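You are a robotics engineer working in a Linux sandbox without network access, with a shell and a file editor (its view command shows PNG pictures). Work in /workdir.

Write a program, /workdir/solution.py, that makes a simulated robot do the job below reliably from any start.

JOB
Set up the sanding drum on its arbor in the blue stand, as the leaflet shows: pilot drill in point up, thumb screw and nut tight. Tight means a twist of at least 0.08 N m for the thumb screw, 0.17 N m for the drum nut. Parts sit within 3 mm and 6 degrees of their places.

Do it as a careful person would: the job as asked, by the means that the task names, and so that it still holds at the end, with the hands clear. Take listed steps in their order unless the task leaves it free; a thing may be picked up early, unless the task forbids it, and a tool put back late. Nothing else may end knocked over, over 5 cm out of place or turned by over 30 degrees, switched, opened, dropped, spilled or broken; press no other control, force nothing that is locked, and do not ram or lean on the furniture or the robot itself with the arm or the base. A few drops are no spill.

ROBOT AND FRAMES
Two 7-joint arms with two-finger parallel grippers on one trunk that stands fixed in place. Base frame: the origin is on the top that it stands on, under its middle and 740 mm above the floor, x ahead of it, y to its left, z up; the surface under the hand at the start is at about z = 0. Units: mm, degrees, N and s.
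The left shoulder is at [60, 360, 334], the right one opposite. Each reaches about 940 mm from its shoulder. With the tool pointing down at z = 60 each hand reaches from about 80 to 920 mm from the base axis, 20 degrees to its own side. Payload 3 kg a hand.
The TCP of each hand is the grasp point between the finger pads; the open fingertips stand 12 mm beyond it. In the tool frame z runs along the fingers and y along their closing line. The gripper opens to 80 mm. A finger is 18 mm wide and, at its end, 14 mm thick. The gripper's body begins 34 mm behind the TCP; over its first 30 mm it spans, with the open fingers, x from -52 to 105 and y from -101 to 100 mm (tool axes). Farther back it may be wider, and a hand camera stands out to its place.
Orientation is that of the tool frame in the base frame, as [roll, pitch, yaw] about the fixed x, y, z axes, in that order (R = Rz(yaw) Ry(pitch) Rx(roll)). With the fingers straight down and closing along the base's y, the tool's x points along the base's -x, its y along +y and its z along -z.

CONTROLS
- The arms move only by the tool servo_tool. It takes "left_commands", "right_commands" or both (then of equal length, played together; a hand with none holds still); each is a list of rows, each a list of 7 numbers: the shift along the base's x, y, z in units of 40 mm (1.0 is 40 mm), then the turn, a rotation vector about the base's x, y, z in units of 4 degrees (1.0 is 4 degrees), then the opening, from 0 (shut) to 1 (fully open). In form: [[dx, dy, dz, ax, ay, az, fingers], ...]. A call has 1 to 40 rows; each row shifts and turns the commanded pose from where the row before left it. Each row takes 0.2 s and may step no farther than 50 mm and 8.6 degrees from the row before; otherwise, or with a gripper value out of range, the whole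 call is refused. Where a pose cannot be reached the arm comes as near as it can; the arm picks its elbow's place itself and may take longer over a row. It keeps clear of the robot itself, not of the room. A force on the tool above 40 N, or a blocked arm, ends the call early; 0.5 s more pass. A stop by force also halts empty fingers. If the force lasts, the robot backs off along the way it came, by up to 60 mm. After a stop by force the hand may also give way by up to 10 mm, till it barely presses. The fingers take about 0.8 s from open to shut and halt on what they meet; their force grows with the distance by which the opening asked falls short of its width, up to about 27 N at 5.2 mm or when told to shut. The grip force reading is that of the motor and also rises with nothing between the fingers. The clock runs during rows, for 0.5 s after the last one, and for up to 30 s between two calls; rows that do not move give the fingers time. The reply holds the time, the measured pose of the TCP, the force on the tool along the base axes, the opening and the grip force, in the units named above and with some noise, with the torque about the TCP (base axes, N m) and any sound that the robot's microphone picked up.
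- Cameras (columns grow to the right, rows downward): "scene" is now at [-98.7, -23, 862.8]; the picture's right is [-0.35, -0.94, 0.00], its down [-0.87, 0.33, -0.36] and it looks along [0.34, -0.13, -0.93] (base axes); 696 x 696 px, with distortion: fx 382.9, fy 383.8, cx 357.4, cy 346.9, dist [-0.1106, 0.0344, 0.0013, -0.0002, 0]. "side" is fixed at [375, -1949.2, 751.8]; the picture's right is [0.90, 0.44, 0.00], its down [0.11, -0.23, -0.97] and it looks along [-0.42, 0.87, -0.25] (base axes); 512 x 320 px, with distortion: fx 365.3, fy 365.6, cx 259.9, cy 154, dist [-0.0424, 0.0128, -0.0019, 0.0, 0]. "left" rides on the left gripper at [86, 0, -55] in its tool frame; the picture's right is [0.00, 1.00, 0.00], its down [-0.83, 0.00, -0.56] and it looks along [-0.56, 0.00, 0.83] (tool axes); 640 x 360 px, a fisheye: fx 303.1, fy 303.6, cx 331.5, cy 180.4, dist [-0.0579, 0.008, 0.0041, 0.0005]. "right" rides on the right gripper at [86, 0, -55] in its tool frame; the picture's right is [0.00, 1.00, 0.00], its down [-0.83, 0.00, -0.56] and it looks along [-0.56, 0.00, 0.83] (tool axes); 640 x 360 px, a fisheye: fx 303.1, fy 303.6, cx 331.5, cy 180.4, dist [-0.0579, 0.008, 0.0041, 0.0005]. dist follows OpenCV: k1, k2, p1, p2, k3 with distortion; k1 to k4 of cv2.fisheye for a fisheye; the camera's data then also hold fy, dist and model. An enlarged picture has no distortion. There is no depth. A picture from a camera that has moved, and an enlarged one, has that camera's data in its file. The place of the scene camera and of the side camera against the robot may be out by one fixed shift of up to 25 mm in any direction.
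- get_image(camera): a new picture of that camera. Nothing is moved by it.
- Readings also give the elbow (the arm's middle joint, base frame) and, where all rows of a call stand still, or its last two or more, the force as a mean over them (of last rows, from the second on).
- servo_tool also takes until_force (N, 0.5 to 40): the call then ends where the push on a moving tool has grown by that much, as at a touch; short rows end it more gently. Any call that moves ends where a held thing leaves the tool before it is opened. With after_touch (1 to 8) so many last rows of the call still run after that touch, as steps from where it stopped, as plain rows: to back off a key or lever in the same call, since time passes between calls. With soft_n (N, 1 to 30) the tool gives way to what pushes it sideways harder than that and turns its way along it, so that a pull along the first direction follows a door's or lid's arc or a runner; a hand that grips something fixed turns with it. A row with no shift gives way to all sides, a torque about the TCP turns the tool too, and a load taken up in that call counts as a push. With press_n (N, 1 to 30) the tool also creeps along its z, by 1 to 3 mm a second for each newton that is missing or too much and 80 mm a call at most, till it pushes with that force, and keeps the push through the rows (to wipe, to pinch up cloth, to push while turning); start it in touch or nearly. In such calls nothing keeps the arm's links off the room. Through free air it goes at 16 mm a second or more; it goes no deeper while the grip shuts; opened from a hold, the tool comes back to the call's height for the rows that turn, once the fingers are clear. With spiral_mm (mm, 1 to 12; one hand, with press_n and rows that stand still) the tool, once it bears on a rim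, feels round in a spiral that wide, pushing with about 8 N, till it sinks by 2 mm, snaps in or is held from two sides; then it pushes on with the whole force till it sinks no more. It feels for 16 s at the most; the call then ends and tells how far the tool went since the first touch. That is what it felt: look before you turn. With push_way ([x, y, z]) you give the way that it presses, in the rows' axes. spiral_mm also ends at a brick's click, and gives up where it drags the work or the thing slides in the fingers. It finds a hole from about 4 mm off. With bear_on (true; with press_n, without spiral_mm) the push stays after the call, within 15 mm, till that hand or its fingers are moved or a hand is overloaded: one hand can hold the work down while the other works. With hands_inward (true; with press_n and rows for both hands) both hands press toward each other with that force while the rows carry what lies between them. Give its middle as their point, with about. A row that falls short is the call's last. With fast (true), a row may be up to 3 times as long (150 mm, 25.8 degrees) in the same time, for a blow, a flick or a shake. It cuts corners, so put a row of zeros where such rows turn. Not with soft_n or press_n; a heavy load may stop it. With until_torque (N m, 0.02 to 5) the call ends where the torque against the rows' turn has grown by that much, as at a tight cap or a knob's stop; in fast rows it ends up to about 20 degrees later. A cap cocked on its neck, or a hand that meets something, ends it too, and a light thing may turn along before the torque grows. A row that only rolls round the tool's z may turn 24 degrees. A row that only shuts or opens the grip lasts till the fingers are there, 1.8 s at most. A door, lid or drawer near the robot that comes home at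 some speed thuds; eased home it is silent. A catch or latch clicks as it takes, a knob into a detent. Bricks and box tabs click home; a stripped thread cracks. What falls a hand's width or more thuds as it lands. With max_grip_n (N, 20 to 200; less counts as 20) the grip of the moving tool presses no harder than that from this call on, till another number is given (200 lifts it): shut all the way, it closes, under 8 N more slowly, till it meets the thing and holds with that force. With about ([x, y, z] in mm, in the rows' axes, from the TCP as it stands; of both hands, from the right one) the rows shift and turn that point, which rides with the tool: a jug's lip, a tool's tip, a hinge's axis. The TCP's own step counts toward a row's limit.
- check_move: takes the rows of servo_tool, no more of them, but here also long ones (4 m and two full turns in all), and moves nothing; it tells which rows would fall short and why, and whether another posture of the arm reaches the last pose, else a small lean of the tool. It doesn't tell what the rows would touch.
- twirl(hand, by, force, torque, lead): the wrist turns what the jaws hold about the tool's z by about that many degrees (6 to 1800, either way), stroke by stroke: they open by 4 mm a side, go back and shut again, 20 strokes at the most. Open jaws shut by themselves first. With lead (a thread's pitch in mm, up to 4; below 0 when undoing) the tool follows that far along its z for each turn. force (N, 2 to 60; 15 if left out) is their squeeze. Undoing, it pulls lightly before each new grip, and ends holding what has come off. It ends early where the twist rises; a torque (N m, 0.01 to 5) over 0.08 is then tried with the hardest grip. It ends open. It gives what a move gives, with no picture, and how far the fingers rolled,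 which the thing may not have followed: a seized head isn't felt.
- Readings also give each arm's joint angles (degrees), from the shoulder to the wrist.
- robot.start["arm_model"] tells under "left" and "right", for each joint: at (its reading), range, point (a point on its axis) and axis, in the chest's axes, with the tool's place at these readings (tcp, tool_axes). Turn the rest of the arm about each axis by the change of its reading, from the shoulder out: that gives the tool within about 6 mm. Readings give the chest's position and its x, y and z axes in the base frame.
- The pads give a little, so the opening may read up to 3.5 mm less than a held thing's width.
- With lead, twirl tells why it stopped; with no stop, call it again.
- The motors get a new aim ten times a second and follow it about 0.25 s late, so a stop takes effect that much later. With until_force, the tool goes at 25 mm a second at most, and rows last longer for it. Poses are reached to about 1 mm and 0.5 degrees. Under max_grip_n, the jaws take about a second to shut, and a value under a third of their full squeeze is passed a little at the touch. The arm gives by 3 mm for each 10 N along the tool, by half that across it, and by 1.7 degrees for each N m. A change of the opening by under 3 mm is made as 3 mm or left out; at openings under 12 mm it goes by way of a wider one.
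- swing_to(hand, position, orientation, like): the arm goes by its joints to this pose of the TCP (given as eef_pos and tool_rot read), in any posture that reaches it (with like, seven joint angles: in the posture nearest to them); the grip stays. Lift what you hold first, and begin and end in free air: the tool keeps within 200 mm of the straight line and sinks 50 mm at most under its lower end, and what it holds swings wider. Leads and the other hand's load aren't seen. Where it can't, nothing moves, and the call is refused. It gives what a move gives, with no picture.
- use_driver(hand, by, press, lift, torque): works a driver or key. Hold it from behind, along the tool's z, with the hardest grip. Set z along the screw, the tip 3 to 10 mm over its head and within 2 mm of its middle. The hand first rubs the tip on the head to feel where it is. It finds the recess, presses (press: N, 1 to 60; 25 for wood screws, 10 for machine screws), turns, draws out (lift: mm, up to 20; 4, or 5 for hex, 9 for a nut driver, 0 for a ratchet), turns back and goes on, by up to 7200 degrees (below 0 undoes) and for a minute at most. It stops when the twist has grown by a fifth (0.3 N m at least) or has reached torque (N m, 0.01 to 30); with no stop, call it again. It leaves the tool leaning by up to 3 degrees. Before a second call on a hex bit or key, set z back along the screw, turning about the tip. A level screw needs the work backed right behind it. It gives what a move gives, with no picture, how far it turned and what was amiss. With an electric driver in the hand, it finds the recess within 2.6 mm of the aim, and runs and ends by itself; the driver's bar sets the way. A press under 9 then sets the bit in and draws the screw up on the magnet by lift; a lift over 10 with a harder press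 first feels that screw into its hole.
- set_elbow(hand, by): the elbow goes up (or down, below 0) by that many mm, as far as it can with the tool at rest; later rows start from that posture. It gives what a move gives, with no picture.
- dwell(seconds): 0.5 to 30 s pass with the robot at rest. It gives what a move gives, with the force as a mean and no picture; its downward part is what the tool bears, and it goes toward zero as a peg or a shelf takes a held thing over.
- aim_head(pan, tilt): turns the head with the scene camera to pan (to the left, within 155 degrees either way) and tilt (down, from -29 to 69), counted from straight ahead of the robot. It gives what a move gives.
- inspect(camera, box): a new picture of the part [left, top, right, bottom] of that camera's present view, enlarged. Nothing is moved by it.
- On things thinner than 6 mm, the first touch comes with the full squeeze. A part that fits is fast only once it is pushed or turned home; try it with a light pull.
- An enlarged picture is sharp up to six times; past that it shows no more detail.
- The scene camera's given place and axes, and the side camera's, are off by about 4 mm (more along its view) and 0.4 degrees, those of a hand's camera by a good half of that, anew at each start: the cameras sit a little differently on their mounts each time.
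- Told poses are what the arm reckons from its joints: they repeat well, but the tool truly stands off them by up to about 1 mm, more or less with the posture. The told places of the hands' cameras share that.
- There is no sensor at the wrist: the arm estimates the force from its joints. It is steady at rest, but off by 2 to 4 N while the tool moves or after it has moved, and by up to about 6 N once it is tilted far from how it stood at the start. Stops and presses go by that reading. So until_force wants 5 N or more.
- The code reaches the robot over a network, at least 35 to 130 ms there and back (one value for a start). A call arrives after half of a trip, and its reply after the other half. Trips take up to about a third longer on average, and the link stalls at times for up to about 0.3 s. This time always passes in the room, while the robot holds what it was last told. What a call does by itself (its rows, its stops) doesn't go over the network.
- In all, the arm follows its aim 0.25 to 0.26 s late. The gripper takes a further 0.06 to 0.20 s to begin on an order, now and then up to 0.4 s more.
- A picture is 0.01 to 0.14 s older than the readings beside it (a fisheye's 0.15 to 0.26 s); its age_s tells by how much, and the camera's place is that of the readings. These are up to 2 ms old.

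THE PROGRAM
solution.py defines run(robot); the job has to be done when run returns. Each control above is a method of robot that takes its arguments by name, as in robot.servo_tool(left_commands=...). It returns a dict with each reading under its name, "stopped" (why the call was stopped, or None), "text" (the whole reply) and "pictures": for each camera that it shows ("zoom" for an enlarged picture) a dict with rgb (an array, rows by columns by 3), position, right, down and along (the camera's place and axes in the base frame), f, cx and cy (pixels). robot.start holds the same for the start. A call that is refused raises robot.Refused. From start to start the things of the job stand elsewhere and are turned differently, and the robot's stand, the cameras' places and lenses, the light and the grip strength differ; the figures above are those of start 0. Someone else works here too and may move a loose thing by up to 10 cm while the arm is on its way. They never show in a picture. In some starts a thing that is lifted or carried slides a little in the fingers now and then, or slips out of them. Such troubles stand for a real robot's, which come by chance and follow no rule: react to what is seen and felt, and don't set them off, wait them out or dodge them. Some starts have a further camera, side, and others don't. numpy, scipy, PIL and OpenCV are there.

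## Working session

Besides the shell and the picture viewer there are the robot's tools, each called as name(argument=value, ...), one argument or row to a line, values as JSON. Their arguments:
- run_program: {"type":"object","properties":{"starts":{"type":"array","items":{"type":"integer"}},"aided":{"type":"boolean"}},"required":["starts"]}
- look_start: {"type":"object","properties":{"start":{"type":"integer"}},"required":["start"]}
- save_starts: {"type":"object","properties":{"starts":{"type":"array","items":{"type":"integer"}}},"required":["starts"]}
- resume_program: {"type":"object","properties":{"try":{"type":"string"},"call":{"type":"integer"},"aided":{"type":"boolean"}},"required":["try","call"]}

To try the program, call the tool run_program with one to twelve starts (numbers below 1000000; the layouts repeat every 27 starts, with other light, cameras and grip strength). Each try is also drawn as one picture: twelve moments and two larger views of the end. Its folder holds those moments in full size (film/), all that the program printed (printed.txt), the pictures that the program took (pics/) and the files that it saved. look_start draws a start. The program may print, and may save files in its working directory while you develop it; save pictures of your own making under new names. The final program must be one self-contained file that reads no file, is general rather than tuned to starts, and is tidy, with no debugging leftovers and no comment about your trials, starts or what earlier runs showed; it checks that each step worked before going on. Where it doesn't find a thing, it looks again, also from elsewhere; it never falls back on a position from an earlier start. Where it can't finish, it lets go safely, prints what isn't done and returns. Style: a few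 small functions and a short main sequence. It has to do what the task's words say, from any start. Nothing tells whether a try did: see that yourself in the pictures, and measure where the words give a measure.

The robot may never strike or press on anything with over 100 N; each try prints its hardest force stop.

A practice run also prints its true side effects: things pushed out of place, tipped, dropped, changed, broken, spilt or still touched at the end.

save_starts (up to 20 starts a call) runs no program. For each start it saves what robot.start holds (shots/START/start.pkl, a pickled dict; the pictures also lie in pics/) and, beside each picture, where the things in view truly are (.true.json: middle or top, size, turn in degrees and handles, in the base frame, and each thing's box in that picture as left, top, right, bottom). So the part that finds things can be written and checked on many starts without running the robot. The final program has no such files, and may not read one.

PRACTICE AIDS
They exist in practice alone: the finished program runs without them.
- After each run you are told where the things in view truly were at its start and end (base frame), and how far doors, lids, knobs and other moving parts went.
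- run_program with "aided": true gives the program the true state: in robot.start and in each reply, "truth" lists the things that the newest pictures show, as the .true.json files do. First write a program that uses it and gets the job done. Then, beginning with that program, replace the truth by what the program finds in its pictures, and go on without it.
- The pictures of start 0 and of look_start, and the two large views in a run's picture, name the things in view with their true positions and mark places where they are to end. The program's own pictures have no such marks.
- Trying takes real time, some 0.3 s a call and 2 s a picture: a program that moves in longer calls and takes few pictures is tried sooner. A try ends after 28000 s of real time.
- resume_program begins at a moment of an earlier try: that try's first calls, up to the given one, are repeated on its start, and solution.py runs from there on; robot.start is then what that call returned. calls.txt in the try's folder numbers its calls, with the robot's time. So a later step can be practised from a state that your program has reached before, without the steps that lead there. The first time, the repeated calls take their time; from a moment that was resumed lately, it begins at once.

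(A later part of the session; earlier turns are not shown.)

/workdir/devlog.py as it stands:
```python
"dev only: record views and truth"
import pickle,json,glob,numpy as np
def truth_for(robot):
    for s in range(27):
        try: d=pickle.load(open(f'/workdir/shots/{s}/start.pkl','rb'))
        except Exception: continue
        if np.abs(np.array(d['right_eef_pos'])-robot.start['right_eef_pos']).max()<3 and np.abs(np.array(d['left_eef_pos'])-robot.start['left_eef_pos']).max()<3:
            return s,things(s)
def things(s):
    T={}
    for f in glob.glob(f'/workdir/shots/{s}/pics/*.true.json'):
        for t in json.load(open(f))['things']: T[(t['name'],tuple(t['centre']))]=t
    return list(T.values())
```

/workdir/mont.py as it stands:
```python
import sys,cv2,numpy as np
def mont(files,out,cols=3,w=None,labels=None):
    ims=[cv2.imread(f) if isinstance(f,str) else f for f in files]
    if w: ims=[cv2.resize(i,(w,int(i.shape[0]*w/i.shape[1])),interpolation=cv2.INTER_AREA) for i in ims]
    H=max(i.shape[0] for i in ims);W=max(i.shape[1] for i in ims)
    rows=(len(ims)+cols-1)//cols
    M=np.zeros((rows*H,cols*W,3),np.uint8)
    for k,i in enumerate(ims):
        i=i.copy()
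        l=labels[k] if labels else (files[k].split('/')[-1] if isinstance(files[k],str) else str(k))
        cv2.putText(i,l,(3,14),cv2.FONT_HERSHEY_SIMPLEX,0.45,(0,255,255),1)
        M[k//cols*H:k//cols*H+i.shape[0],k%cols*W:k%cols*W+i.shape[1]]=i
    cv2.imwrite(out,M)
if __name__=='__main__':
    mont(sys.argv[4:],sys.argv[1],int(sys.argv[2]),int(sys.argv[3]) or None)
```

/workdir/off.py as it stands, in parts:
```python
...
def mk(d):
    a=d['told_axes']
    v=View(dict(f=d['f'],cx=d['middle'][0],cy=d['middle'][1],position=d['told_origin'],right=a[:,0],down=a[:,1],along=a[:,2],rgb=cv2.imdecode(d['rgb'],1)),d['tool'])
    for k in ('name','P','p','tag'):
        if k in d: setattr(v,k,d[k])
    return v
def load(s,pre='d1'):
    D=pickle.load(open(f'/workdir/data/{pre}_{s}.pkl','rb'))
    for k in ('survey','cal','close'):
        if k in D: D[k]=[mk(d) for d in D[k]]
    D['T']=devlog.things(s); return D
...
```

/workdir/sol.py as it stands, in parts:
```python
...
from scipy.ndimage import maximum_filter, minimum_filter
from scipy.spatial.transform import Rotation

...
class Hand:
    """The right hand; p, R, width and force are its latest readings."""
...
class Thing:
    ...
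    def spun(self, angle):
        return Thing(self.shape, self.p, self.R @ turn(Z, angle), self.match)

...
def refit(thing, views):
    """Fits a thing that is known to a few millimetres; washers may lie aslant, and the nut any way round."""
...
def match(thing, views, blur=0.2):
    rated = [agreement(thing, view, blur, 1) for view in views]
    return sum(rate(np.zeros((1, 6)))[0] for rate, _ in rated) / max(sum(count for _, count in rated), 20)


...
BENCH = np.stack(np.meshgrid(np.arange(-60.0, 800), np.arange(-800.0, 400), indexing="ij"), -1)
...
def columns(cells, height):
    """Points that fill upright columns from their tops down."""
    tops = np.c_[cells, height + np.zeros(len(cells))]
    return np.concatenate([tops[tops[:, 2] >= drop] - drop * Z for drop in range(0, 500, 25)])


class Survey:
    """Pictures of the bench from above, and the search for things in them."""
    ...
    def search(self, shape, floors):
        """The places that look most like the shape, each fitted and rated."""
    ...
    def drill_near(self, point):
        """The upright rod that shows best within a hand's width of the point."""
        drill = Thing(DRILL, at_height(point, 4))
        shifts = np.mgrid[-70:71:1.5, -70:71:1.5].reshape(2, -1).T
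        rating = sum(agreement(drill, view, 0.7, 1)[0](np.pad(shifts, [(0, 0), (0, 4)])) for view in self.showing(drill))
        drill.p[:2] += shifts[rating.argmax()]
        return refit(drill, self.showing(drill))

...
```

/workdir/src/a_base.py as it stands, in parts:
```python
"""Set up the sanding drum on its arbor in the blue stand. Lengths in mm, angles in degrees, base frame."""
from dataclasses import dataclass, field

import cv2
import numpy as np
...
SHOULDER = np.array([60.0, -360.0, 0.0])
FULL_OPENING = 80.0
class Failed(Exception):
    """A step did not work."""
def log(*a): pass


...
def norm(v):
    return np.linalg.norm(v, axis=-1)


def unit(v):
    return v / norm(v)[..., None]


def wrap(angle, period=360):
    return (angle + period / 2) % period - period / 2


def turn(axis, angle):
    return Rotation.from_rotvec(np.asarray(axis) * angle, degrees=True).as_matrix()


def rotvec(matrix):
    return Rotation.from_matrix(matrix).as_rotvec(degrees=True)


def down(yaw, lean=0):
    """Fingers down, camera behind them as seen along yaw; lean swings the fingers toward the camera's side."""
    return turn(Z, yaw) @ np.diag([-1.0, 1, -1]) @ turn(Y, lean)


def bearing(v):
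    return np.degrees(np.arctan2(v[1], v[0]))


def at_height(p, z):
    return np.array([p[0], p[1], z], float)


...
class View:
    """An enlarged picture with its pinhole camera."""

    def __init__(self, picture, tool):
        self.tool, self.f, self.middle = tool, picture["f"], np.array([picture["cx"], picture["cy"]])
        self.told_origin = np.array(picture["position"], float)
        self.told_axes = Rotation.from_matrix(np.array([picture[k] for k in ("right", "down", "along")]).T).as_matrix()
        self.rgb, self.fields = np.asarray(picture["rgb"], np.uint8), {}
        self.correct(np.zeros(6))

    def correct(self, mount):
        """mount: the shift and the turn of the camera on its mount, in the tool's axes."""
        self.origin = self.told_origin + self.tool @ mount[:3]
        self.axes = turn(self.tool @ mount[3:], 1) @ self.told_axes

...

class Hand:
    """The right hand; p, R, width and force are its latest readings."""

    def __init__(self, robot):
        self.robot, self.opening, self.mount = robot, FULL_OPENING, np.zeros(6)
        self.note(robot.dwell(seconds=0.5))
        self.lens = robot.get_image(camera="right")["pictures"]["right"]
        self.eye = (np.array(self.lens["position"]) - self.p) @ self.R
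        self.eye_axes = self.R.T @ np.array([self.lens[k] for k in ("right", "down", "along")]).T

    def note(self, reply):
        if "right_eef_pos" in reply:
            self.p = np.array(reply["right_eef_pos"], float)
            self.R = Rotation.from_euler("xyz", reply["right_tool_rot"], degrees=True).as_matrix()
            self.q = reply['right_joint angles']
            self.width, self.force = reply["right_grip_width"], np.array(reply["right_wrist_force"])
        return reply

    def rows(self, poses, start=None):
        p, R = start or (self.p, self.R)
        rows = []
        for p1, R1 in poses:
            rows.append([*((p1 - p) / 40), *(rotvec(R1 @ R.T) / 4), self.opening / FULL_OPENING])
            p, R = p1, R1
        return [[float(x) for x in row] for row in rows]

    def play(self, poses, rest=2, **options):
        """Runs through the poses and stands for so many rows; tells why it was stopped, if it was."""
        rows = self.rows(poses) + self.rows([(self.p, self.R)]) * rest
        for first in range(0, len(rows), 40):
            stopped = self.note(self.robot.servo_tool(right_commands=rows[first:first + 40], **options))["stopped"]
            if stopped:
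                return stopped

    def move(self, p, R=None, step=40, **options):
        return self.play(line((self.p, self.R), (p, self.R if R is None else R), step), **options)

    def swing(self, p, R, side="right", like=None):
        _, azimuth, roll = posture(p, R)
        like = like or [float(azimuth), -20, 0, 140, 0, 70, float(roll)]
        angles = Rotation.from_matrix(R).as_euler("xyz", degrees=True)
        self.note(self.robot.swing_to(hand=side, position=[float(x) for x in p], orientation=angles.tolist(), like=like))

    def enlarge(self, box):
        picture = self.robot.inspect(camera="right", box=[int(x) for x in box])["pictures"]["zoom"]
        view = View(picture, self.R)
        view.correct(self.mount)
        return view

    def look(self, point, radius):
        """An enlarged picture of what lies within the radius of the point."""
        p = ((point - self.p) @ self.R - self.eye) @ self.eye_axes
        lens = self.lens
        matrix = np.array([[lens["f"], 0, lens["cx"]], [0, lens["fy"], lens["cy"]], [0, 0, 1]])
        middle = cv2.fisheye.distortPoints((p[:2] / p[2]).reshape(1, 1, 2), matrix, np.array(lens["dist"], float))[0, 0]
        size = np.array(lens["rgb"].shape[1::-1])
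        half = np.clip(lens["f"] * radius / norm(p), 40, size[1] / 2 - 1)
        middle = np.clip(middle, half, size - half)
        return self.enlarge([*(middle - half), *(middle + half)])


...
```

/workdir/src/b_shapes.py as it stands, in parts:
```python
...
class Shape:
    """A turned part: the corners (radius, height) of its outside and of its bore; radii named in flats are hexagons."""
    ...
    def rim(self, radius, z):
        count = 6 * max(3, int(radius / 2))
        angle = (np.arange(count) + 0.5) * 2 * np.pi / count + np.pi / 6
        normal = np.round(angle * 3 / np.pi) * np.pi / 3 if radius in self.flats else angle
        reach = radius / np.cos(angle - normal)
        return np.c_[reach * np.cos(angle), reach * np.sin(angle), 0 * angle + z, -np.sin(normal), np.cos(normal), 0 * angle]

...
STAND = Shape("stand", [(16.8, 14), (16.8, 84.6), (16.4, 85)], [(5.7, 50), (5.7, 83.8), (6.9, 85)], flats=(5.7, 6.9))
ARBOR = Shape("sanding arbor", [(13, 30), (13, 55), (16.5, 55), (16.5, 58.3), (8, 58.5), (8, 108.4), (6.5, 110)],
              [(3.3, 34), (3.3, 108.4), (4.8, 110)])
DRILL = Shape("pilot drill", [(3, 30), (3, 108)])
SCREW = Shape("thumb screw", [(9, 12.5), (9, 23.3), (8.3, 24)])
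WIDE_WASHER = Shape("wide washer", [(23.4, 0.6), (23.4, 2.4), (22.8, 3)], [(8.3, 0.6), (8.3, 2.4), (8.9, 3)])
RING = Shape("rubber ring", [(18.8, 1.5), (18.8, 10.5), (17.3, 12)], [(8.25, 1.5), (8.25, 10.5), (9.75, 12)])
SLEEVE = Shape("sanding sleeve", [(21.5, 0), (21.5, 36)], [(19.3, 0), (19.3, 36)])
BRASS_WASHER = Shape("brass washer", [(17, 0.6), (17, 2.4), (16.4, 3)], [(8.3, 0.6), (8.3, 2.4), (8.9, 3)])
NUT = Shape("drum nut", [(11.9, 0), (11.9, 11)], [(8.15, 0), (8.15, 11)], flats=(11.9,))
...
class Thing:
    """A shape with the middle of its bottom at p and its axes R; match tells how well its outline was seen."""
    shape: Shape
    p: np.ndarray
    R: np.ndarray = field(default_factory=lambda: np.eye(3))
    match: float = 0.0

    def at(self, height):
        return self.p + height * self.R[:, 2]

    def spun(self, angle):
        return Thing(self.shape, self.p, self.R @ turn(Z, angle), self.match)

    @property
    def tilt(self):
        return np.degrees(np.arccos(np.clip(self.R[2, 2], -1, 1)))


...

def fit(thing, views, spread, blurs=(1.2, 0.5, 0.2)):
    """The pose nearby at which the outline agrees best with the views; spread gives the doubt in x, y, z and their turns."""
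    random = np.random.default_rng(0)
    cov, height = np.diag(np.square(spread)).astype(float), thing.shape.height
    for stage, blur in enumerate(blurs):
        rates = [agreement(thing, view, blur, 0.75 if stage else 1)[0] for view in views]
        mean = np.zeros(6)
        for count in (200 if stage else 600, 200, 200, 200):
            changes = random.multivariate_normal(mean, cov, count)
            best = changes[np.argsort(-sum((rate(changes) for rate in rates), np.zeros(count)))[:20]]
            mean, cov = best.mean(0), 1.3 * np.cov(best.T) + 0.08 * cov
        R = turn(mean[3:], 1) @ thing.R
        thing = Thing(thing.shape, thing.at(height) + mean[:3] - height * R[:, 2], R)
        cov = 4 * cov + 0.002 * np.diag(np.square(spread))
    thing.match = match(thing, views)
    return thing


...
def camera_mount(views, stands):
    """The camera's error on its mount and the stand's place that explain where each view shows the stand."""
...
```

```bash
cd /workdir && python3 - <<'E'
p='/workdir/src/a_base.py'; s=open(p).read()
a=s.index('class Hand:')
s=s[:a]+'''class Hand:
    """The right hand: p, R and width are its latest readings, held is what it holds, in the tool's frame."""

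    def __init__(self, robot):
        self.robot, self.opening, self.mount, self.held = robot, FULL_OPENING, np.zeros(6), None
        self.note(robot.dwell(seconds=0.5))
        self.lens = robot.get_image(camera="right")["pictures"]["right"]
        self.eye = (np.array(self.lens["position"]) - self.p) @ self.R
        self.eye_axes = self.R.T @ np.array([self.lens[k] for k in ("right", "down", "along")]).T

    def note(self, reply):
        self.p, self.R = pose_in(reply, "right")
        self.width = reply["right_grip_width"]
        log('reply', reply)
        return reply["stopped"]

    def play(self, poses, rest=2, **options):
        """Runs through the poses and stands for so many rows; tells why it was stopped, if it was."""
        rows = rows_through([(self.p, self.R), *poses], self.opening)
        rows += rows_through([(self.p, self.R)] * (rest + 1), self.opening)
        for first in range(0, len(rows), 40):
            stopped = self.note(self.robot.servo_tool(right_commands=rows[first:first + 40], **options))
            if stopped:
                log('stopped', stopped, self.p)
                return stopped

    def move(self, p, R=None, step=40, **options):
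        return self.play(line((self.p, self.R), (p, self.R if R is None else R), step), **options)

    def is_at(self, p, R, slack):
        return norm(self.p - p) < slack and norm(rotvec(R @ self.R.T)) < slack

    def settle(self, p, R):
        """Makes up for the joints' friction with a few small corrections."""
        for _ in range(4):
            if not self.is_at(p, R, 0.3):
                self.move(p, R, step=15)
        if not self.is_at(p, R, 1.5):
            raise Failed("the arm does not reach its aim")

    def feel_to(self, p, R=None):
        """Goes slowly straight to p, or till it touches something; tells how far short it ended."""
        way = unit(p - self.p)
        near = p - way * min(8, norm(p - self.p))
        R = self.R if R is None else R
        self.play(line((self.p, self.R), (near, R), 4) + line((near, R), (p, R), 2), until_force=8)
        return (p - self.p) @ way

    def grip(self, opening, force=200):
        self.opening = min(opening, FULL_OPENING)
        self.play([], rest=3, max_grip_n=force)

    def enlarge(self, middle, corners):
        """An enlarged picture of a box, whose corners are given in focal lengths from its middle pixel."""
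        size = np.tile(self.lens["rgb"].shape[1::-1], 2)
        box = np.clip(np.tile(middle, 2) + self.lens["f"] * np.array(corners), 0, size)
        picture = self.robot.inspect(camera="right", box=[int(x) for x in box])["pictures"]["zoom"]
        return View(picture, self.R, self.mount)

    def look(self, point, radius):
        """An enlarged picture of what lies within the radius of the point."""
        p, lens = ((point - self.p) @ self.R - self.eye) @ self.eye_axes, self.lens
        matrix = np.array([[lens["f"], 0, lens["cx"]], [0, lens["fy"], lens["cy"]], [0, 0, 1]])
        middle = cv2.fisheye.distortPoints((p[:2] / p[2]).reshape(1, 1, 2), matrix, np.array(lens["dist"], float))[0, 0]
        half = np.clip(radius / norm(p), 0.17, 0.5)
        middle = np.clip(middle, half * lens["f"], np.array(lens["rgb"].shape[1::-1]) - half * lens["f"])
        return self.enlarge(middle, [-half, -half, half, half])


def pose_in(reply, side):
    return np.array(reply[side + "_eef_pos"], float), Rotation.from_euler("xyz", reply[side + "_tool_rot"], degrees=True).as_matrix()


def line(start, end, step=40):
    """Poses along the straight way from one pose to another."""
    (p0, R0), (p1, R1) = start, end
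    w = rotvec(R1 @ R0.T)
    n = int(max(norm(p1 - p0) / step, norm(w) / 8)) + 1
    return [(p0 + (p1 - p0) * k / n, turn(w, k / n) @ R0) for k in range(1, n + 1)]


def rows_through(poses, opening):
    return [np.r_[(p1 - p0) / 40, rotvec(R1 @ R0.T) / 4, opening / FULL_OPENING].tolist() for (p0, R0), (p1, R1) in zip(poses, poses[1:])]


def swing(robot, side, p, R, like):
    angles = Rotation.from_matrix(R).as_euler("xyz", degrees=True)
    return robot.swing_to(hand=side, position=p.tolist(), orientation=angles.tolist(), like=[float(x) for x in like])


def posture(p, R):
    """For a pose of the right tool: roughly how far the wrist is from the shoulder, and the arm's joint angles."""
    flange = p - 207 * R[:, 2]
    back = unit((at_height(SHOULDER, 600) - flange) @ R * [1, 1, 0])
    wrist = flange + 88 * R @ back - at_height(SHOULDER, 334)
    sideways = np.degrees(np.arcsin(R[:, 2] @ unit(np.cross(Z, wrist))))
    return norm(wrist), [bearing(wrist), 0, 0, 140, sideways, 70, wrap(45 - bearing(back)) - 45]


def strain(p, R):
    """Nought where the arm is at ease, more toward the limits of its reach, and infinite beyond them."""
    stretch, joints = posture(p, R)
    excess = max((270 - stretch) / 35, (stretch - 660) / 45, (abs(joints[6] + 45) - 115) / 30, 0)
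    return 3 * excess if excess < 1 else np.inf
'''
s=s.replace("def __init__(self, picture, tool):","def __init__(self, picture, tool, mount):").replace("self.correct(np.zeros(6))","self.correct(mount)\n        log('view', self)")
open(p,'w').write(s)

p='/workdir/src/b_shapes.py'; s=open(p).read()
s=s.replace('''DRILL = Shape''','''SPINDLE = Shape("spindle", [(8, 100), (8, 108.4), (6.5, 110)], [(3.3, 100), (3.3, 108.4), (4.8, 110)])
SIDE_HOLE = Shape("side hole", [(5.2, 13), (5.2, 14)], [(3.3, 12), (3.3, 14)])
DRILL = Shape''')
s=s.replace('''    @property
    def tilt''','''    def moved(self, p, R=np.eye(3)):
        """The same thing as seen from outside the frame (p, R) that it is given in."""
        return Thing(self.shape, p + R @ self.p, R @ self.R, self.match)

    def within(self, p, R):
        """The same thing as seen in the frame (p, R)."""
        return self.moved(-p @ R, R.T)

    def skin(self):
        """Points all over its side."""
        radii, heights = self.shape.outside.T
        levels = np.linspace(heights[0], heights[-1], int(np.ptp(heights) / 6) + 2)
        rims = [self.shape.rim(np.interp(z, heights, radii), z)[:, :3] for z in levels]
        return self.p + np.concatenate(rims) @ self.R.T

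    @property
    def tilt''')
s=s.replace('''def fit(thing, views, spread, blurs=(1.2, 0.5, 0.2)):
    """The pose nearby at which the outline agrees best with the views; spread gives the doubt in x, y, z and their turns."""
    random = np.random.default_rng(0)
    cov, height = np.diag(np.square(spread)).astype(float), thing.shape.height
    for stage, blur in enumerate(blurs):''','''def fit(thing, views, spread, axes=np.eye(3)):
    """The pose nearby at which the outline agrees best with the views; spread is the doubt along and about the axes."""
    random, both = np.random.default_rng(0), np.kron(np.eye(2), axes)
    cov = doubt = both @ np.diag(np.square(spread)) @ both.T
    height = thing.shape.height
    for stage, blur in enumerate((1.2, 0.5, 0.2)):''')
s=s.replace("cov = 4 * cov + 0.002 * np.diag(np.square(spread))","cov = 4 * cov + 0.002 * doubt")
open(p,'w').write(s)
p='/workdir/off.py'; s=open(p).read()
s=s.replace("d['tool'])\n","d['tool'],np.zeros(6))\n")
open(p,'w').write(s)
E
cat > src/d_bench.py <<'E'
# ---------------------------------------------------------------- the bench, and getting about over it

PARTS = [ARBOR, DRILL, SCREW, WIDE_WASHER, RING, RING, RING, SLEEVE, BRASS_WASHER, NUT]
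FLOORS = {ARBOR: (0, 8), SCREW: (22,), WIDE_WASHER: (0, 6, 12), RING: (0, 8), SLEEVE: (0, 8), BRASS_WASHER: (0, 6, 12), NUT: (0, 8)}
ARM_BASE, POST = Shape("arm", [(88, 0), (88, 400)]), Shape("post", [(55, 0), (55, 500)])
ROBOT = np.concatenate([Thing(shape, p).skin()[::5] for shape, p in
                        ((ARM_BASE, SHOULDER - 12 * X), (ARM_BASE, SHOULDER * [0.8, -1, 1]), (POST, np.zeros(3)))])


def hand_boxes(opening):
    """The least and greatest x, |y| and z of a finger's tip and root, the gripper's body, the camera and the wrist."""
    y = opening / 2
    return np.array([[[-9, y, -10], [9, y + 14, 12]], [[-11, y, -35], [11, y + 25, -10]], [[-30, 0, -110], [30, 101, -35]],
                     [[-52, 0, -110], [112, 18, -42]], [[-60, 0, -270], [60, 60, -110]]])


def gaps(points, p, R, opening):
    """How far each of the hand's boxes is from the nearest of the points."""
    local = (points[norm(points - (p - 110 * R[:, 2])) < 210] - p) @ R
    local[:, 1] = abs(local[:, 1])
    low, high = hand_boxes(opening).transpose(1, 0, 2)[:, :, None]
    return norm(np.maximum(np.maximum(low - local, local - high), 0)).min(1, initial=99)


def headroom(p, R, opening):
    """How far the hand, apart from its fingers, is above the bench."""
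    boxes = hand_boxes(opening)[2:]
    boxes[:, 0, 1] = -boxes[:, 1, 1]
    return p[2] + (boxes * R[2]).min(1).sum(1).min()


class Bench:
    """Knows where the stand, the parts and the obstacles are, and takes the hand safely among them."""

    def __init__(self, hand):
        self.hand, self.loose, self.mounted, self.decoys = hand, [], [], []
        self.stand, self.low, self.fixed = None, np.zeros((0, 3)), ROBOT

    def obstacles(self, without=()):
        things = [self.stand] * bool(self.stand) + self.loose + self.mounted
        return np.concatenate([self.fixed] + [thing.skin() for thing in things if thing not in without])

    def risk(self, poses, points, opening=None):
        """Nought for poses that are easy to reach and well clear of the points, infinite for impossible ones."""
        opening, worst = opening or max(self.hand.width, 10), 0
        for p, R in poses:
            if strain(p, R) == np.inf:
                return np.inf
            room = min(*(gaps(points, p, R, opening) + [8, 8, 0, 0, 0]), headroom(p, R, opening))
            worst = max(worst, strain(p, R) + max(25 - room, 0) / 3 if room > 8.5 else np.inf)
        return worst

    def way(self, start, end):
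        """The safer of the straight way and the one round the upper corner, and its risk."""
        points = self.obstacles()
        corner = (at_height(start[0], end[0][2]), start[1]) if end[0][2] > start[0][2] else (at_height(end[0], start[0][2]), end[1])
        ways = [line(start, end), line(start, corner) + line(corner, end)]
        risks = [self.risk(way, points) if np.ptp([posture(*pose)[1][6] for pose in way]) < 40 + 8.5 * len(way) else np.inf for way in ways]
        best = int(risks[1] + 1 < risks[0])
        return ways[best], risks[best]

    def go(self, p, R):
        """Takes the hand to a pose: directly where that is clear, else high over everything."""
        hand = self.hand
        way, risk = self.way((hand.p, hand.R), (p, R))
        if hand.held or risk > 2.5 + max(self.risk([pose], self.obstacles()) for pose in (way[0], way[-1])) or risk == np.inf:
            self.follow(self.way((hand.p, hand.R), (self.overhead(hand.p), hand.R))[0], rest=0)
            log('swing')
            stopped = hand.note(swing(hand.robot, "right", self.overhead(p), R, posture(self.overhead(p), R)[1]))
            if stopped:
                raise Failed(stopped)
            way = self.way((hand.p, hand.R), (p, R))[0]
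        self.follow(way)
        if not hand.is_at(p, R, 4):
            log('short', hand.p - p, rotvec(R @ hand.R.T), posture(p, R))
            raise Failed("the arm does not reach its aim")

    def overhead(self, p):
        outward = (p - SHOULDER) * [1, 1, 0]
        hang = max(self.hand.held.p[2] - 15, 0) if self.hand.held else 0
        return at_height(SHOULDER + unit(outward) * np.clip(norm(outward), 300, 520), 295 + hang)

    def follow(self, poses, **options):
        stopped = self.hand.play(poses, **options)
        if stopped:
            raise Failed(stopped)

    def view(self, point, radius, others=(), apart=42, slope=58):
        """A picture of the point from about that slope, and from a side well apart from those of the other views."""
        hand, choices, points = self.hand, [], self.obstacles()
        for yaw, lean, distance in product(range(0, 360, 20), (-30, -15, 0, 15, 30, 45), (95, 150, 220)):
            R = down(yaw, lean)
            p = point - distance * R[:, 2]
            sight = unit(p + R @ hand.eye - point)
            nearest = min([apart] + [angle_between(sight, view.origin - point) for view in others])
            wish = (apart - nearest) / 4 + abs(90 - angle_between(sight, Z) - slope) / 12 + distance / 40
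            choices.append((wish + norm(rotvec(R @ hand.R.T)) / 90 + 3 * strain(p, R), p, R))
        best = (np.inf,)
        for cost, p, R in sorted(choices, key=lambda choice: choice[0]):
            if cost < best[0]:
                best = min(best, (cost + 4 * self.risk([(p, R), (p + 60 * Z, R)], points), p, R), key=lambda choice: choice[0])
        if best[0] == np.inf:
            raise Failed("there is no room to look")
        self.go(*best[1:])
        return hand.look(point, radius)

    def views(self, thing, count=2):
        views = []
        for _ in range(count):
            views.append(self.view(thing.at(0.7 * thing.shape.height), 14 + max(thing.shape.radius, thing.shape.height / 2), views))
        return views

    def survey(self):
        """Looks the whole bench over, and notes the obstacles and the parts that are not mounted yet."""
        hand, views = self.hand, []
        for y in range(-740, 100, 160):
            self.go(np.array([360.0, y, 350]), down(-90, 34))
            middle = hand.lens["cx"], hand.lens["cy"]
            views += [hand.enlarge(middle, box) for box in ([-0.73, -0.55, 0.035, 0.215], [-0.035, -0.55, 0.73, 0.215])]
        if not self.stand:
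            self.find_stand(Survey(views))
            for view in views:
                view.correct(hand.mount)
        survey = Survey(views)
        self.low, tall = survey.obstacles(self.stand.p[0] + 110)
        self.fixed = np.concatenate([ROBOT, tall])
        self.find_parts(survey)

    def find_stand(self, survey):
        """Finds the stand, and learns from six views of it how the camera sits on its mount."""
        for stand in sorted(survey.search(STAND, (0,)), key=lambda thing: -thing.match)[:2]:
            top, views = at_height(stand.p, STAND.height), []
            lean = np.interp(norm(at_height(top, 0) - SHOULDER), (190, 250), (35, 20))
            for roll, distance in ((-100, 70), (-100, 150), (0, 150), (0, 70), (100, 70), (100, 150)):
                R = down(bearing(top - SHOULDER), lean) @ turn(Z, roll)
                self.go(top - distance * R[:, 2], R)
                views.append(self.hand.look(top, 26))
            stand = max((fit(Thing(STAND, at_height(top, 0), turn(Z, yaw)), views[:1], [3, 3, 3, 0, 0, 8]) for yaw in (-110, -90, -70)),
                        key=lambda thing: thing.match)
            stands = [fit(Thing(STAND, at_height(top, 0), stand.R), [view], [3, 3, 3, 0, 0, 2]) for view in views]
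            log('stands', [round(one.match, 2) for one in stands], bearing(stand.R[:, 0]))
            if np.median([one.match for one in stands]) > 0.3:
                self.hand.mount, place = camera_mount(views, stands)
                self.stand = Thing(STAND, place, turn(Z, np.median([wrap(bearing(one.R[:, 0]) + 90, 60) for one in stands]) - 90))
                log('stand', self.stand, self.hand.mount)
                return
        raise Failed("the stand was not found")

    def find_parts(self, survey):
        wanted = PARTS[len(self.mounted):]
        found = [thing for shape in FLOORS if shape in wanted for thing in survey.search(shape, FLOORS[shape])]
        self.loose = []
        for thing in sorted(found, key=lambda thing: -thing.match):
            rivals = [other for other in self.loose if other.shape is not BRASS_WASHER or thing.shape is not RING] + [self.stand]
            rivals += [other for other in self.decoys if other.shape is thing.shape]
            vacant = all(norm((thing.p - other.p)[:2]) > 12 for other in rivals)
            if vacant and thing.match > 0.45 and thing.p[2] > -6 and len(self.all(thing.shape)) < wanted.count(thing.shape):
                self.loose.append(thing)
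                log('found', thing)
        for screw in self.all(SCREW) * (DRILL in wanted):
            self.loose.append(survey.drill_near(screw.p))
            log('found', self.loose[-1])
        for thing in self.loose:
            self.low = self.low[norm((self.low - thing.p)[:, :2]) > thing.shape.radius + 5]

    def all(self, shape):
        return [thing for thing in self.loose if thing.shape is shape]
E
python3 - <<'E'
p='/workdir/src/a_base.py'; s=open(p).read()
s=s.replace("from dataclasses import dataclass, field\n","from dataclasses import dataclass, field\nfrom itertools import product\n")
s=s.replace('''def at_height''','''def angle_between(a, b):
    return np.degrees(np.arccos(np.clip(unit(a) @ unit(b), -1, 1)))


def at_height''')
open(p,'w').write(s)
p='/workdir/src/b_shapes.py'; s=open(p).read()
s=s.replace("return np.degrees(np.arccos(np.clip(self.R[2, 2], -1, 1)))","return angle_between(self.R[:, 2], Z)")
open(p,'w').write(s)
E
python3 -c "
import pickle,glob,json
print(json.load(open('shots/1/pics/000_right.true.json'))['things'][:2] if glob.glob('shots/1/pics/000_right.true.json') else glob.glob('shots/1/pics/*'))"; cat runs/010_start0/solution.py | head -40
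```

```text
[{'name': 'sanding arbor', 'centre': [444.0, 91.0, 55.0], 'size': [33.0, 33.0, 110.0], 'yaw': 80.0, 'tilt': 0, 'foot_top_z': [0.0, 110.0], 'box': [549, 26, 603, 67]}, {'name': 'pilot drill', 'centre': [255.0, 110.0, 59.0], 'size': [6.0, 6.0, 110.0], 'yaw': 90.0, 'tilt': 0, 'foot_top_z': [4.0, 114.0], 'box': [571, -73, 605, -40]}]
import sys; sys.path.insert(0,'/workdir')
from dev import *
def roll(a): return down(-90,90)@Ro.from_euler('z',a,degrees=True).as_matrix()
def run(robot):
    S['r']=robot.start
    h='right'; S['g'][h]=0.35
    go(robot,h,d=[0,-10,0])
    S[h]=None
    for i in range(22):
        go(robot,h,[355.3,-166.5,98],roll(-35),still=0)
        r=rep('twirl',robot.twirl(hand=h,by=70,force=15,torque=0.15,lead=1),h); S[h]=None
        if i%4==0: zoom(robot,h,A([355,-155,98]),25)
        if 'rolled: 7' not in r['text'] and 'rolled: 69' not in r['text']: print(r['text'],r); break
    zoom(robot,h,A([355,-155,98]),25)
```

```bash
cd /workdir && cat > src/e_handling.py <<'E'
# ---------------------------------------------------------------- picking up and putting down

# For each shape: its width between the pads, and how far above its bottom the fingertips go.
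HOLDS = {ARBOR: (16, 90), DRILL: (6, 79), SCREW: (18, 14.6), WIDE_WASHER: (46.8, 0.4), RING: (37.6, 2), SLEEVE: (43, 26),
         BRASS_WASHER: (34, 0.4), NUT: (23.8, 3)}
PAD = np.mgrid[-9:10, 0:1, -6:13].reshape(3, -1).T
YAWS = np.arange(0, 360, 10)


def opening_for(shape):
    return HOLDS[shape][0] + 11


def held_at(shape, yaw, lean):
    """The shape in the tool's frame, when the fingers come at it with that yaw and lean."""
    R = down(yaw, lean)
    pad = PAD @ R.T
    lift = HOLDS[shape][1] - pad[:, 2].min()
    touching = pad[pad[:, 2] + lift < shape.height]
    return Thing(shape, np.zeros(3)).within(at_height(-touching.mean(0), lift), R)


def tool_for(held, thing, height=0):
    """The tool's pose that has the held shape so high over the thing's place, along its axis."""
    R = thing.R @ held.R.T
    return thing.at(height) - R @ held.p, R


def pick_risk(bench, thing, held, points):
    p, R = tool_for(held, thing)
    opening = opening_for(thing.shape)
    if headroom(p, R, opening, slice(1)) < -0.2:
        return np.inf
    clutter = max(5 - gaps(bench.low, p, R, opening)[0], 0)
    tried = sum(norm(rotvec(R @ other.T)) < 25 for other in bench.tried)
    return clutter + 4 * tried + bench.risk([(p + lift * Z, R) for lift in (0, 60, 140)], points, opening)


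def place_risks(bench, held, goal, stroke=0):
    """The risk of putting the held shape at the goal, for each way round; stroke is how far it must be free to turn."""
    points = bench.obstacles(without=[bench.stand, *bench.mounted] * (goal.p[2] > 20) + [goal])
    risks = [bench.risk([tool_for(held, goal.spun(yaw), height) for height in (0, 50, 100)], points, opening_for(held.shape))
             for yaw in YAWS]
    return maximum_filter(risks, stroke // 10 + 1, mode="wrap")


def plan_grip(bench, thing, goal, spin_costs=0, stroke=0):
    """The hold that is safest for both picking the thing up and putting it at the goal, or None."""
    best, points = (np.inf, None), bench.obstacles(without=[thing])
    for lean in range(0, 60, 10):
        if lean / 4 < best[0]:
            places = place_risks(bench, held_at(thing.shape, 0, lean), goal, stroke)
            for yaw in YAWS[3::6] if thing.shape is NUT else YAWS:
                held = held_at(thing.shape, yaw, lean)
                cost = lean / 4 + (np.roll(places, -yaw // 10) + spin_costs).min()
                if cost < best[0]:
                    cost += pick_risk(bench, thing, held, points) + norm(rotvec(tool_for(held, thing)[1] @ bench.hand.R.T)) / 360
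                    best = min(best, (cost, held), key=lambda choice: choice[0])
    log('plan', thing.shape.name, best[0], best[1] and angle_between(best[1].R[:, 2], -Z))
    return best[1]


def examine(bench, thing):
    """Looks closely at a loose thing from two sides, corrects its pose, and returns the views."""
    views = bench.views(thing)
    seen = refit(thing, views)
    log('examined', seen)
    if seen.match < 0.35:
        raise Failed(f"the {thing.shape.name} is not where it was seen")
    if seen.tilt < 3 and abs(seen.p[2]) < 1.5:
        seen = fit(Thing(seen.shape, at_height(seen.p, 0), turn(Z, bearing(seen.R[:, 0]))), views, [0.5, 0.5, 0, 0, 0, 0])
    thing.p, thing.R = seen.p, seen.R
    return views


def pick(bench, thing, held):
    hand, shape = bench.hand, thing.shape
    hover = shape.height - HOLDS[shape][1] + 22
    bench.tried.append(tool_for(held, thing)[1])
    hand.opening = opening_for(shape)
    bench.go(*tool_for(held, thing, hover))
    seen = fit(thing, [hand.look(thing.at(0.7 * shape.height), 12 + max(shape.radius, shape.height / 2))], [1, 1, 0, 0, 0, 0])
    log('last look', seen, seen.p - thing.p)
    if seen.match < 0.3:
        raise Failed(f"the {shape.name} has moved")
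    hand.settle(*tool_for(held, seen, hover - 16))
    to_touch = 3 * (shape.height < 5 and seen.p[2] < 0.1)
    short = hand.feel_to(*tool_for(held, seen, -to_touch)) - to_touch
    log('short', short)
    if short > 2:
        raise Failed(f"something is in the fingers' way at the {shape.name}")
    if to_touch or short > 0.7:
        hand.move(hand.p + 0.7 * seen.R[:, 2])
    hand.grip(0, 20 if shape in (RING, SLEEVE) else 200)
    hand.held = seen.within(hand.p, hand.R)
    hand.held.p[1] = 0
    bench.loose.remove(thing)
    log('gripped', hand.width, hand.held.p)
    check_grip(hand)
    bench.follow(line((hand.p, hand.R), (hand.p + (hover + 25) * Z, hand.R), 12))
    check_hold(hand)


def check_grip(hand):
    if not -5 < hand.width - HOLDS[hand.held.shape][0] < 1.2:
        name, hand.held = hand.held.shape.name, None
        raise Failed(f"the {name} is not between the fingers")


def check_hold(hand):
    """Looks how the thing sits between the fingers now."""
    check_grip(hand)
    thing = hand.held.moved(hand.p, hand.R)
    view = hand.look(thing.at(0.6 * thing.shape.height), 12 + max(thing.shape.radius, thing.shape.height / 2))
    seen = fit(thing, [view], [1.5, 0.3, 1.5, 0.3, 2, 0], hand.R)
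    log('in hand', seen, seen.within(hand.p, hand.R).p - hand.held.p, rotvec(seen.R @ thing.R.T) @ hand.R)
    hand.held = seen.within(hand.p, hand.R)


def let_go(bench, axis, height):
    """Opens the fingers and draws them back along the axis."""
    hand = bench.hand
    hand.grip(opening_for(hand.held.shape))
    hand.held = None
    bench.follow(line((hand.p, hand.R), (hand.p + height * axis, hand.R), 15))


def free_spot(bench):
    """The clearest place on the bench within easy reach, out of the way of the hand that turns the thumb screw."""
    cells = BENCH[::12, ::12].reshape(-1, 2)
    x, y = (cells - bench.stand.p[:2]).T
    cells = cells[(abs(norm(cells - SHOULDER[:2]) - 430) < 110) & (cells[:, 0] > 150) & ((abs(x) > 140) | (y > 0))]
    room = cKDTree(np.concatenate([bench.low, bench.obstacles()])[:, :2]).query(cells)[0]
    return at_height(cells[room.argmax()], 0)


def put_down(bench):
    """Stands the held thing on a free spot."""
    hand = bench.hand
    goal = Thing(hand.held.shape, free_spot(bench))
    goal = goal.spun(YAWS[place_risks(bench, hand.held, goal).argmin()])
    bench.go(*tool_for(hand.held, goal, 25))
    hand.feel_to(*tool_for(hand.held, goal, -3))
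    let_go(bench, Z, 60)
    bench.loose.append(goal)


def set_aside(bench, thing):
    examine(bench, thing)
    held = plan_grip(bench, thing, Thing(thing.shape, free_spot(bench)))
    if not held:
        raise Failed(f"the {thing.shape.name} cannot be gripped")
    pick(bench, thing, held)
    put_down(bench)
E
cat > src/f_steps.py <<'E'
# ---------------------------------------------------------------- the job

HOLE_HEIGHT, DRILL_POINT = 42, 144
STACK = [(WIDE_WASHER, 58.5), (RING, 61.5), (RING, 73.5), (RING, 85.5), (SLEEVE, 61.5), (BRASS_WASHER, 97.5)]


def choose(bench, shape):
    """The loose part of this shape that lies freest; what lies on it is set aside first."""
    def covers(thing):
        return [other for other in bench.loose if other.at(other.shape.height)[2] > thing.at(thing.shape.height)[2] - 3
                and other is not thing and norm((other.p - thing.p)[:2]) < other.shape.radius + thing.shape.radius - 4]
    if not bench.all(shape):
        raise Failed(f"no {shape.name} was found")
    thing = min(bench.all(shape), key=lambda one: len(covers(one)) - one.match)
    for cover in covers(thing):
        set_aside(bench, cover)
    return thing


def fetch(bench, thing, goal, spin_costs=0, stroke=0):
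    """Picks the thing up so that it can go to the goal, and returns the goal turned to suit the hand."""
    held = plan_grip(bench, thing, goal, spin_costs, stroke)
    if not held:
        set_aside(bench, thing)
        raise Failed(f"the {thing.shape.name} has to be gripped anew")
    pick(bench, thing, held)
    return goal.spun(YAWS[(place_risks(bench, bench.hand.held, goal, stroke) + spin_costs).argmin()])


def aim(bench, goal, holder, height):
    """Lines the held thing up so high over its goal, going by a last look at it and at the holder; returns the true goal."""
    hand = bench.hand
    p, R = tool_for(hand.held, goal, height + 8)
    bench.go(p - 25 * unit(R[:, 0] * [1, 1, 0]) * goal.R[2, 2], R)
    check_hold(hand)
    seen = fit(holder, [hand.look(holder.at(holder.shape.height), 12 + holder.shape.radius)], [1.2, 1.2, 0, 0, 0, 0], holder.R)
    log('holder', seen, seen.p - holder.p)
    if seen.match < 0.25:
        raise Failed(f"the {holder.shape.name} is not in its place")
    goal = goal.moved(seen.p - holder.p)
    hand.settle(*tool_for(hand.held, goal, height))
    return goal


def gap_to(hand, goal):
    """How far the held thing still is from its goal, along the goal's axis."""
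    return (hand.held.moved(hand.p, hand.R).p - goal.p) @ goal.R[:, 2]


def slide_in(hand, goal, height=0, slack=2):
    """Brings the held thing down to that height over its goal, feeling for the opening if it catches."""
    hand.feel_to(*tool_for(hand.held, goal, height))
    log('slid', gap_to(hand, goal) - height)
    if gap_to(hand, goal) > height + slack:
        hand.play([], rest=3, press_n=8, spiral_mm=3, push_way=(-goal.R[:, 2]).tolist())
        log('spiral', gap_to(hand, goal) - height)
    return gap_to(hand, goal) < height + slack


def confirm(bench, goal):
    """Looks from two sides whether the part sits at its goal."""
    seen = fit(goal, bench.views(goal), [1, 1, 1.5, 1, 1, 0], goal.R)
    log('confirm', seen, seen.p - goal.p)
    bench.mounted.append(seen)
    return seen


def side_hole(arbor, yaw=0):
    return Thing(SIDE_HOLE, arbor.at(HOLE_HEIGHT), arbor.R @ turn(Z, yaw) @ turn(Y, 90))


def turn_to_hole(bench, arbor):
    """Looks round the arbor for its side hole and turns its x axis there, or else to the side that could not be seen."""
    views, yaws = [], np.arange(0, 360, 3)
    for _ in range(4):
        views.append(bench.view(arbor.at(HOLE_HEIGHT), 28, views, apart=85, slope=35))
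        holes = [side_hole(arbor, yaw) for yaw in yaws]
        aslant = np.array([[angle_between(hole.R[:, 2], view.origin - hole.p) for view in views] for hole in holes])
        ratings = [match(hole, [views[angles.argmin()]], 0.4) * (angles.min() < 72) for hole, angles in zip(holes, aslant)]
        log('hole', max(ratings), wrap(yaws[np.argmax(ratings)] + bearing(arbor.R[:, 0])), aslant[np.argmax(ratings)].min(), aslant.min(1).max())
        if max(ratings) > 0.45:
            break
    arbor.R = arbor.spun(yaws[np.argmax(ratings if max(ratings) > 0.45 else aslant.min(1))]).R
    return max(ratings) > 0.45


def seat_arbor(bench):
    hand, arbor = bench.hand, choose(bench, ARBOR)
    examine(bench, arbor)
    turn_to_hole(bench, arbor)
    goal = Thing(ARBOR, bench.stand.at(55), bench.stand.R)
    goal = fetch(bench, arbor, goal, np.where(YAWS % 60, np.inf, 8 * (YAWS > 0)))
    goal = aim(bench, goal, bench.stand, 36)
    if not slide_in(hand, goal, -1):
        raise Failed("the arbor does not go into the stand")
    let_go(bench, Z, 45)
    confirm(bench, goal)


def spindle(bench):
    return Thing(SPINDLE, bench.mounted[0].p, bench.stand.R)


def insert_drill(bench):
    hand, drill = bench.hand, choose(bench, DRILL)
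    examine(bench, drill)
    goal = fetch(bench, drill, Thing(DRILL, spindle(bench).at(34)))
    goal = aim(bench, goal, spindle(bench), 82)
    if not slide_in(hand, goal, -2, 5):
        raise Failed("the drill does not go into the arbor")
    let_go(bench, Z, 55)
    confirm(bench, goal)


def screw_home(bench, goal, torque):
    """Turns the held thing clockwise, stroke by stroke and pressing lightly, until its twist has reached the torque."""
    hand, shape, axis = bench.hand, goal.shape, goal.R[:, 2]
    free = place_risks(bench, hand.held, goal) < 8
    back, forth = (10 * np.argmin([*free[::sign][:12], False]) for sign in (1, -1))
    back = max(back - 10, 0)
    forth = back - max((back + forth) // 60 * 60 if shape is NUT else back + forth, 60)
    press = dict(press_n=5, push_way=(-axis).tolist())

    def arc(start, end):
        angles = np.linspace(start, end, int(abs(end - start) / 7.5) + 2)
        return [tool_for(hand.held, goal.spun(angle), gap_to(hand, goal)) for angle in angles[1:]]
    hand.play(arc(0, back))
    for stroke in range(45):
        stopped = hand.play(arc(back, forth), rest=0, until_torque=torque, **press)
        log('stroke', stroke, back, forth, stopped, gap_to(hand, goal), hand.width)
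        if stopped:
            return
        hand.grip(opening_for(shape) - 3)
        hand.play(arc(forth, back))
        hand.grip(0)
    raise Failed(f"the {shape.name} does not get tight")


def tighten_screw(bench):
    hand, screw = bench.hand, choose(bench, SCREW)
    examine(bench, screw)
    hole = side_hole(Thing(ARBOR, bench.mounted[0].p, bench.stand.R))
    goal = fetch(bench, screw, Thing(SCREW, hole.at(3), hole.R), stroke=60)
    goal = aim(bench, goal, hole, 18)
    if not slide_in(hand, goal, 0, 7):
        raise Failed("the thumb screw does not go into its hole")
    screw_home(bench, goal, 0.15)
    let_go(bench, goal.R[:, 2], 40)
    confirm(bench, goal)


def deepest(held, seat):
    """How far over its seat a part has to be let go, so that the palm stays clear of the drill's point."""
    upright = -held.R[2, 2]
    return max(DRILL_POINT - (33 - 3 * np.sqrt(1 - upright ** 2) + held.p[2]) / upright - seat, 0)


def stack(bench, shape, seat):
    hand, thing = bench.hand, choose(bench, shape)
    examine(bench, thing)
    goal = fetch(bench, thing, Thing(shape, spindle(bench).at(max(seat, 102 - HOLDS[shape][1]))))
    goal = aim(bench, goal.moved(spindle(bench).at(seat) - goal.p), spindle(bench), DRILL_POINT + 4 - seat)
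    if not slide_in(hand, goal, deepest(hand.held, seat), 12):
        raise Failed(f"the {shape.name} does not go onto the spindle")
    let_go(bench, Z, 60)
    confirm(bench, goal)


def tighten_nut(bench):
    hand, nut = bench.hand, choose(bench, NUT)
    examine(bench, nut)
    goal = fetch(bench, nut, Thing(NUT, spindle(bench).at(100.5)), stroke=60)
    goal = aim(bench, goal, spindle(bench), DRILL_POINT + 4 - 100.5)
    if not slide_in(hand, goal, 2, 7):
        raise Failed("the nut does not go onto the spindle")
    screw_home(bench, goal, 0.3)
    let_go(bench, Z, 60)
    confirm(bench, goal)


def park_left(robot):
    """Takes the left hand out of the right one's way."""
    p, R = pose_in(robot.start, "left")
    robot.servo_tool(left_commands=rows_through([(p, R), *line((p, R), (np.array([400.0, 330, 400]), R))], FULL_OPENING))
    swing(robot, "left", np.array([130.0, 800, 400]), down(80), [-80, -10, 0, 125, 0, 65, 0])


def run(robot):
    park_left(robot)
    bench = Bench(Hand(robot))
    bench.hand.move(np.array([400, bench.hand.p[1], 380]))
    bench.survey()
    seat_arbor(bench)
    insert_drill(bench)
    tighten_screw(bench)
    for shape, seat in STACK:
        stack(bench, shape, seat)
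    tighten_nut(bench)
E
python3 - <<'E'
p='/workdir/src/a_base.py'; s=open(p).read()
s=s.replace("from scipy.spatial.transform","from scipy.spatial import cKDTree\nfrom scipy.spatial.transform")
open(p,'w').write(s)
p='/workdir/src/d_bench.py'; s=open(p).read()
s=s.replace('''def headroom(p, R, opening):
    """How far the hand, apart from its fingers, is above the bench."""
    boxes = hand_boxes(opening)[2:]''','''def headroom(p, R, opening, which=slice(2, None)):
    """How far those of the hand's boxes are above the bench."""
    boxes = hand_boxes(opening)[which]''')
s=s.replace("self.hand, self.loose, self.mounted, self.decoys = hand, [], [], []","self.hand, self.loose, self.mounted, self.decoys, self.tried = hand, [], [], [], []")
s=s.replace('''            self.loose.append(survey.drill_near(screw.p))
''','''            self.loose.append(survey.drill_near(screw.p))
            along = turn(Z, bearing(self.loose[-1].p - screw.p))[:2, :2]
            self.block = columns(self.loose[-1].p[:2] + np.mgrid[-70:71:5, -20:21:5].reshape(2, -1).T @ along.T, 34)
''').replace("self.stand, self.low, self.fixed = None, np.zeros((0, 3)), ROBOT","self.stand, self.low, self.block, self.fixed = None, np.zeros((0, 3)), np.zeros((0, 3)), ROBOT").replace("np.concatenate([self.fixed] +","np.concatenate([self.fixed, self.block] +")
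open(p,'w').write(s)
E
cat > harness.py <<'E'
"dev only: runs sol.py with logging to /workdir/logs/<id>.txt and views to .pkl"
import sys,time,pickle,os,traceback,glob,importlib.util
import numpy as np,cv2
np.set_printoptions(precision=2,suppress=True,linewidth=250)
def layout(robot):
    for f in glob.glob('/workdir/shots/*/start.pkl'):
        d=pickle.load(open(f,'rb'))
        if np.abs(np.array(d['right_eef_pos'])-robot.start['right_eef_pos']).max()<3 and np.abs(np.array(d['left_eef_pos'])-robot.start['left_eef_pos']).max()<3:
            return int(f.split('/')[-2])
    return 'x%d'%robot.start['right_eef_pos'][0]
def load(path):
    spec=importlib.util.spec_from_file_location('sol',path); sol=importlib.util.module_from_spec(spec); sys.modules['sol']=sol; spec.loader.exec_module(sol); return sol
def drive(robot,sol,tag,main=None):
    os.makedirs('/workdir/logs',exist_ok=True)
    base=f'/workdir/logs/{tag}_{layout(robot)}'
    while os.path.exists(base+'.txt'): base+='b'
    out=open(base+'.txt','w',buffering=1); pk=open(base+'.pkl','wb'); S=dict(t=0,n=0,truth=[],calls=0,reply=None); t0=time.time()
    class R:
        def __getattr__(s,k):
            f=getattr(robot,k)
            if k in('start','Refused'): return f
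            def g(**kw):
                S['calls']+=1; r=f(**kw)
                if r.get('truth'): S['truth']=r['truth']
                return r
            return g
    def fmt(x):
        if isinstance(x,sol.Thing):
            c=x.at(x.shape.height/2); s=f"<{x.shape.name.split()[-1]} {x.p.round(1)} t{x.tilt:.1f} m{x.match:.2f}"
            T=[t for t in S['truth'] if t['name']==x.shape.name or x.shape.name in('spindle','side hole') and t['name']=='sanding arbor']
            if x.shape.name=='pilot drill': c=x.at(55)
            if x.shape.name=='side hole': c=x.p+[0,0,13]
            if T:
                t=min(T,key=lambda t:np.linalg.norm(c-t['centre'])); s+=f" err{(c-t['centre']).round(1)} T(t{t['tilt']} y{t['yaw']:.0f})"
            return s+'>'
        if isinstance(x,(float,np.floating)): return f'{x:.2f}'
        if isinstance(x,(list,tuple)): return '['+' '.join(fmt(y) for y in x)+']'
        return str(x)
    def log(*a):
        if a[0]=='reply': S['t']=a[1]['t']; S['reply']=a[1]; return
        if a[0]=='view':
            v=a[1]; v.n=S['n']; S['n']+=1
            pickle.dump(('view',dict(v.__dict__,rgb=cv2.imencode('.jpg',v.rgb[...,::-1],[1,97])[1],truth=S['truth'],p=S['reply']['right_eef_pos'])),pk); pk.flush(); return
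        if a[0] in('stopped','stroke','short','slid'): a=a+('F',np.array(S['reply']['right_wrist_force']),'M',np.array(S['reply']['right_ft_torque']))
        if a[0]=='short' and len(a)>6: a=a+(S['reply']['right_joint angles'],)
        out.write(f"{S['t']:.0f}s c{S['calls']} v{S['n']-1} "+' '.join(fmt(x) for x in a)+'\n')
        th=[(x.shape.name,x.p,x.R) for x in a if isinstance(x,sol.Thing)]
        if th: pickle.dump(('things',a[0],S['n']-1,th),pk); pk.flush()
    sol.log=log; sol.print=lambda *a:(log('PRINT',*a),print(*a))
    try: (main or sol.run)(R())
    except BaseException: out.write(traceback.format_exc()); print(traceback.format_exc()[-300:])
    log('END real',round(time.time()-t0),'cpu',round(time.process_time())); print(base)
E
cat > mk.sh <<'E'
# usage: sh mk.sh TAG  -> dev solution.py running a frozen copy of the sources
cd /workdir; python3 -c "
import glob
open('sol.py','w').write('\n\n'.join(open(f).read().rstrip('\n')+'\n' for f in sorted(glob.glob('src/[a-z]_*.py'))))"
mkdir -p frozen; cp sol.py frozen/$1.py; python3 -m pyflakes sol.py 2>/dev/null
cat > solution.py <<EOF
import sys; sys.path.insert(0,'/workdir')
import harness
def run(robot):
    harness.drive(robot,harness.load('/workdir/frozen/$1.py'),'$1')
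EOF
E
sh mk.sh a1; python3 -c "import sol"
```

```text
(no output)
```

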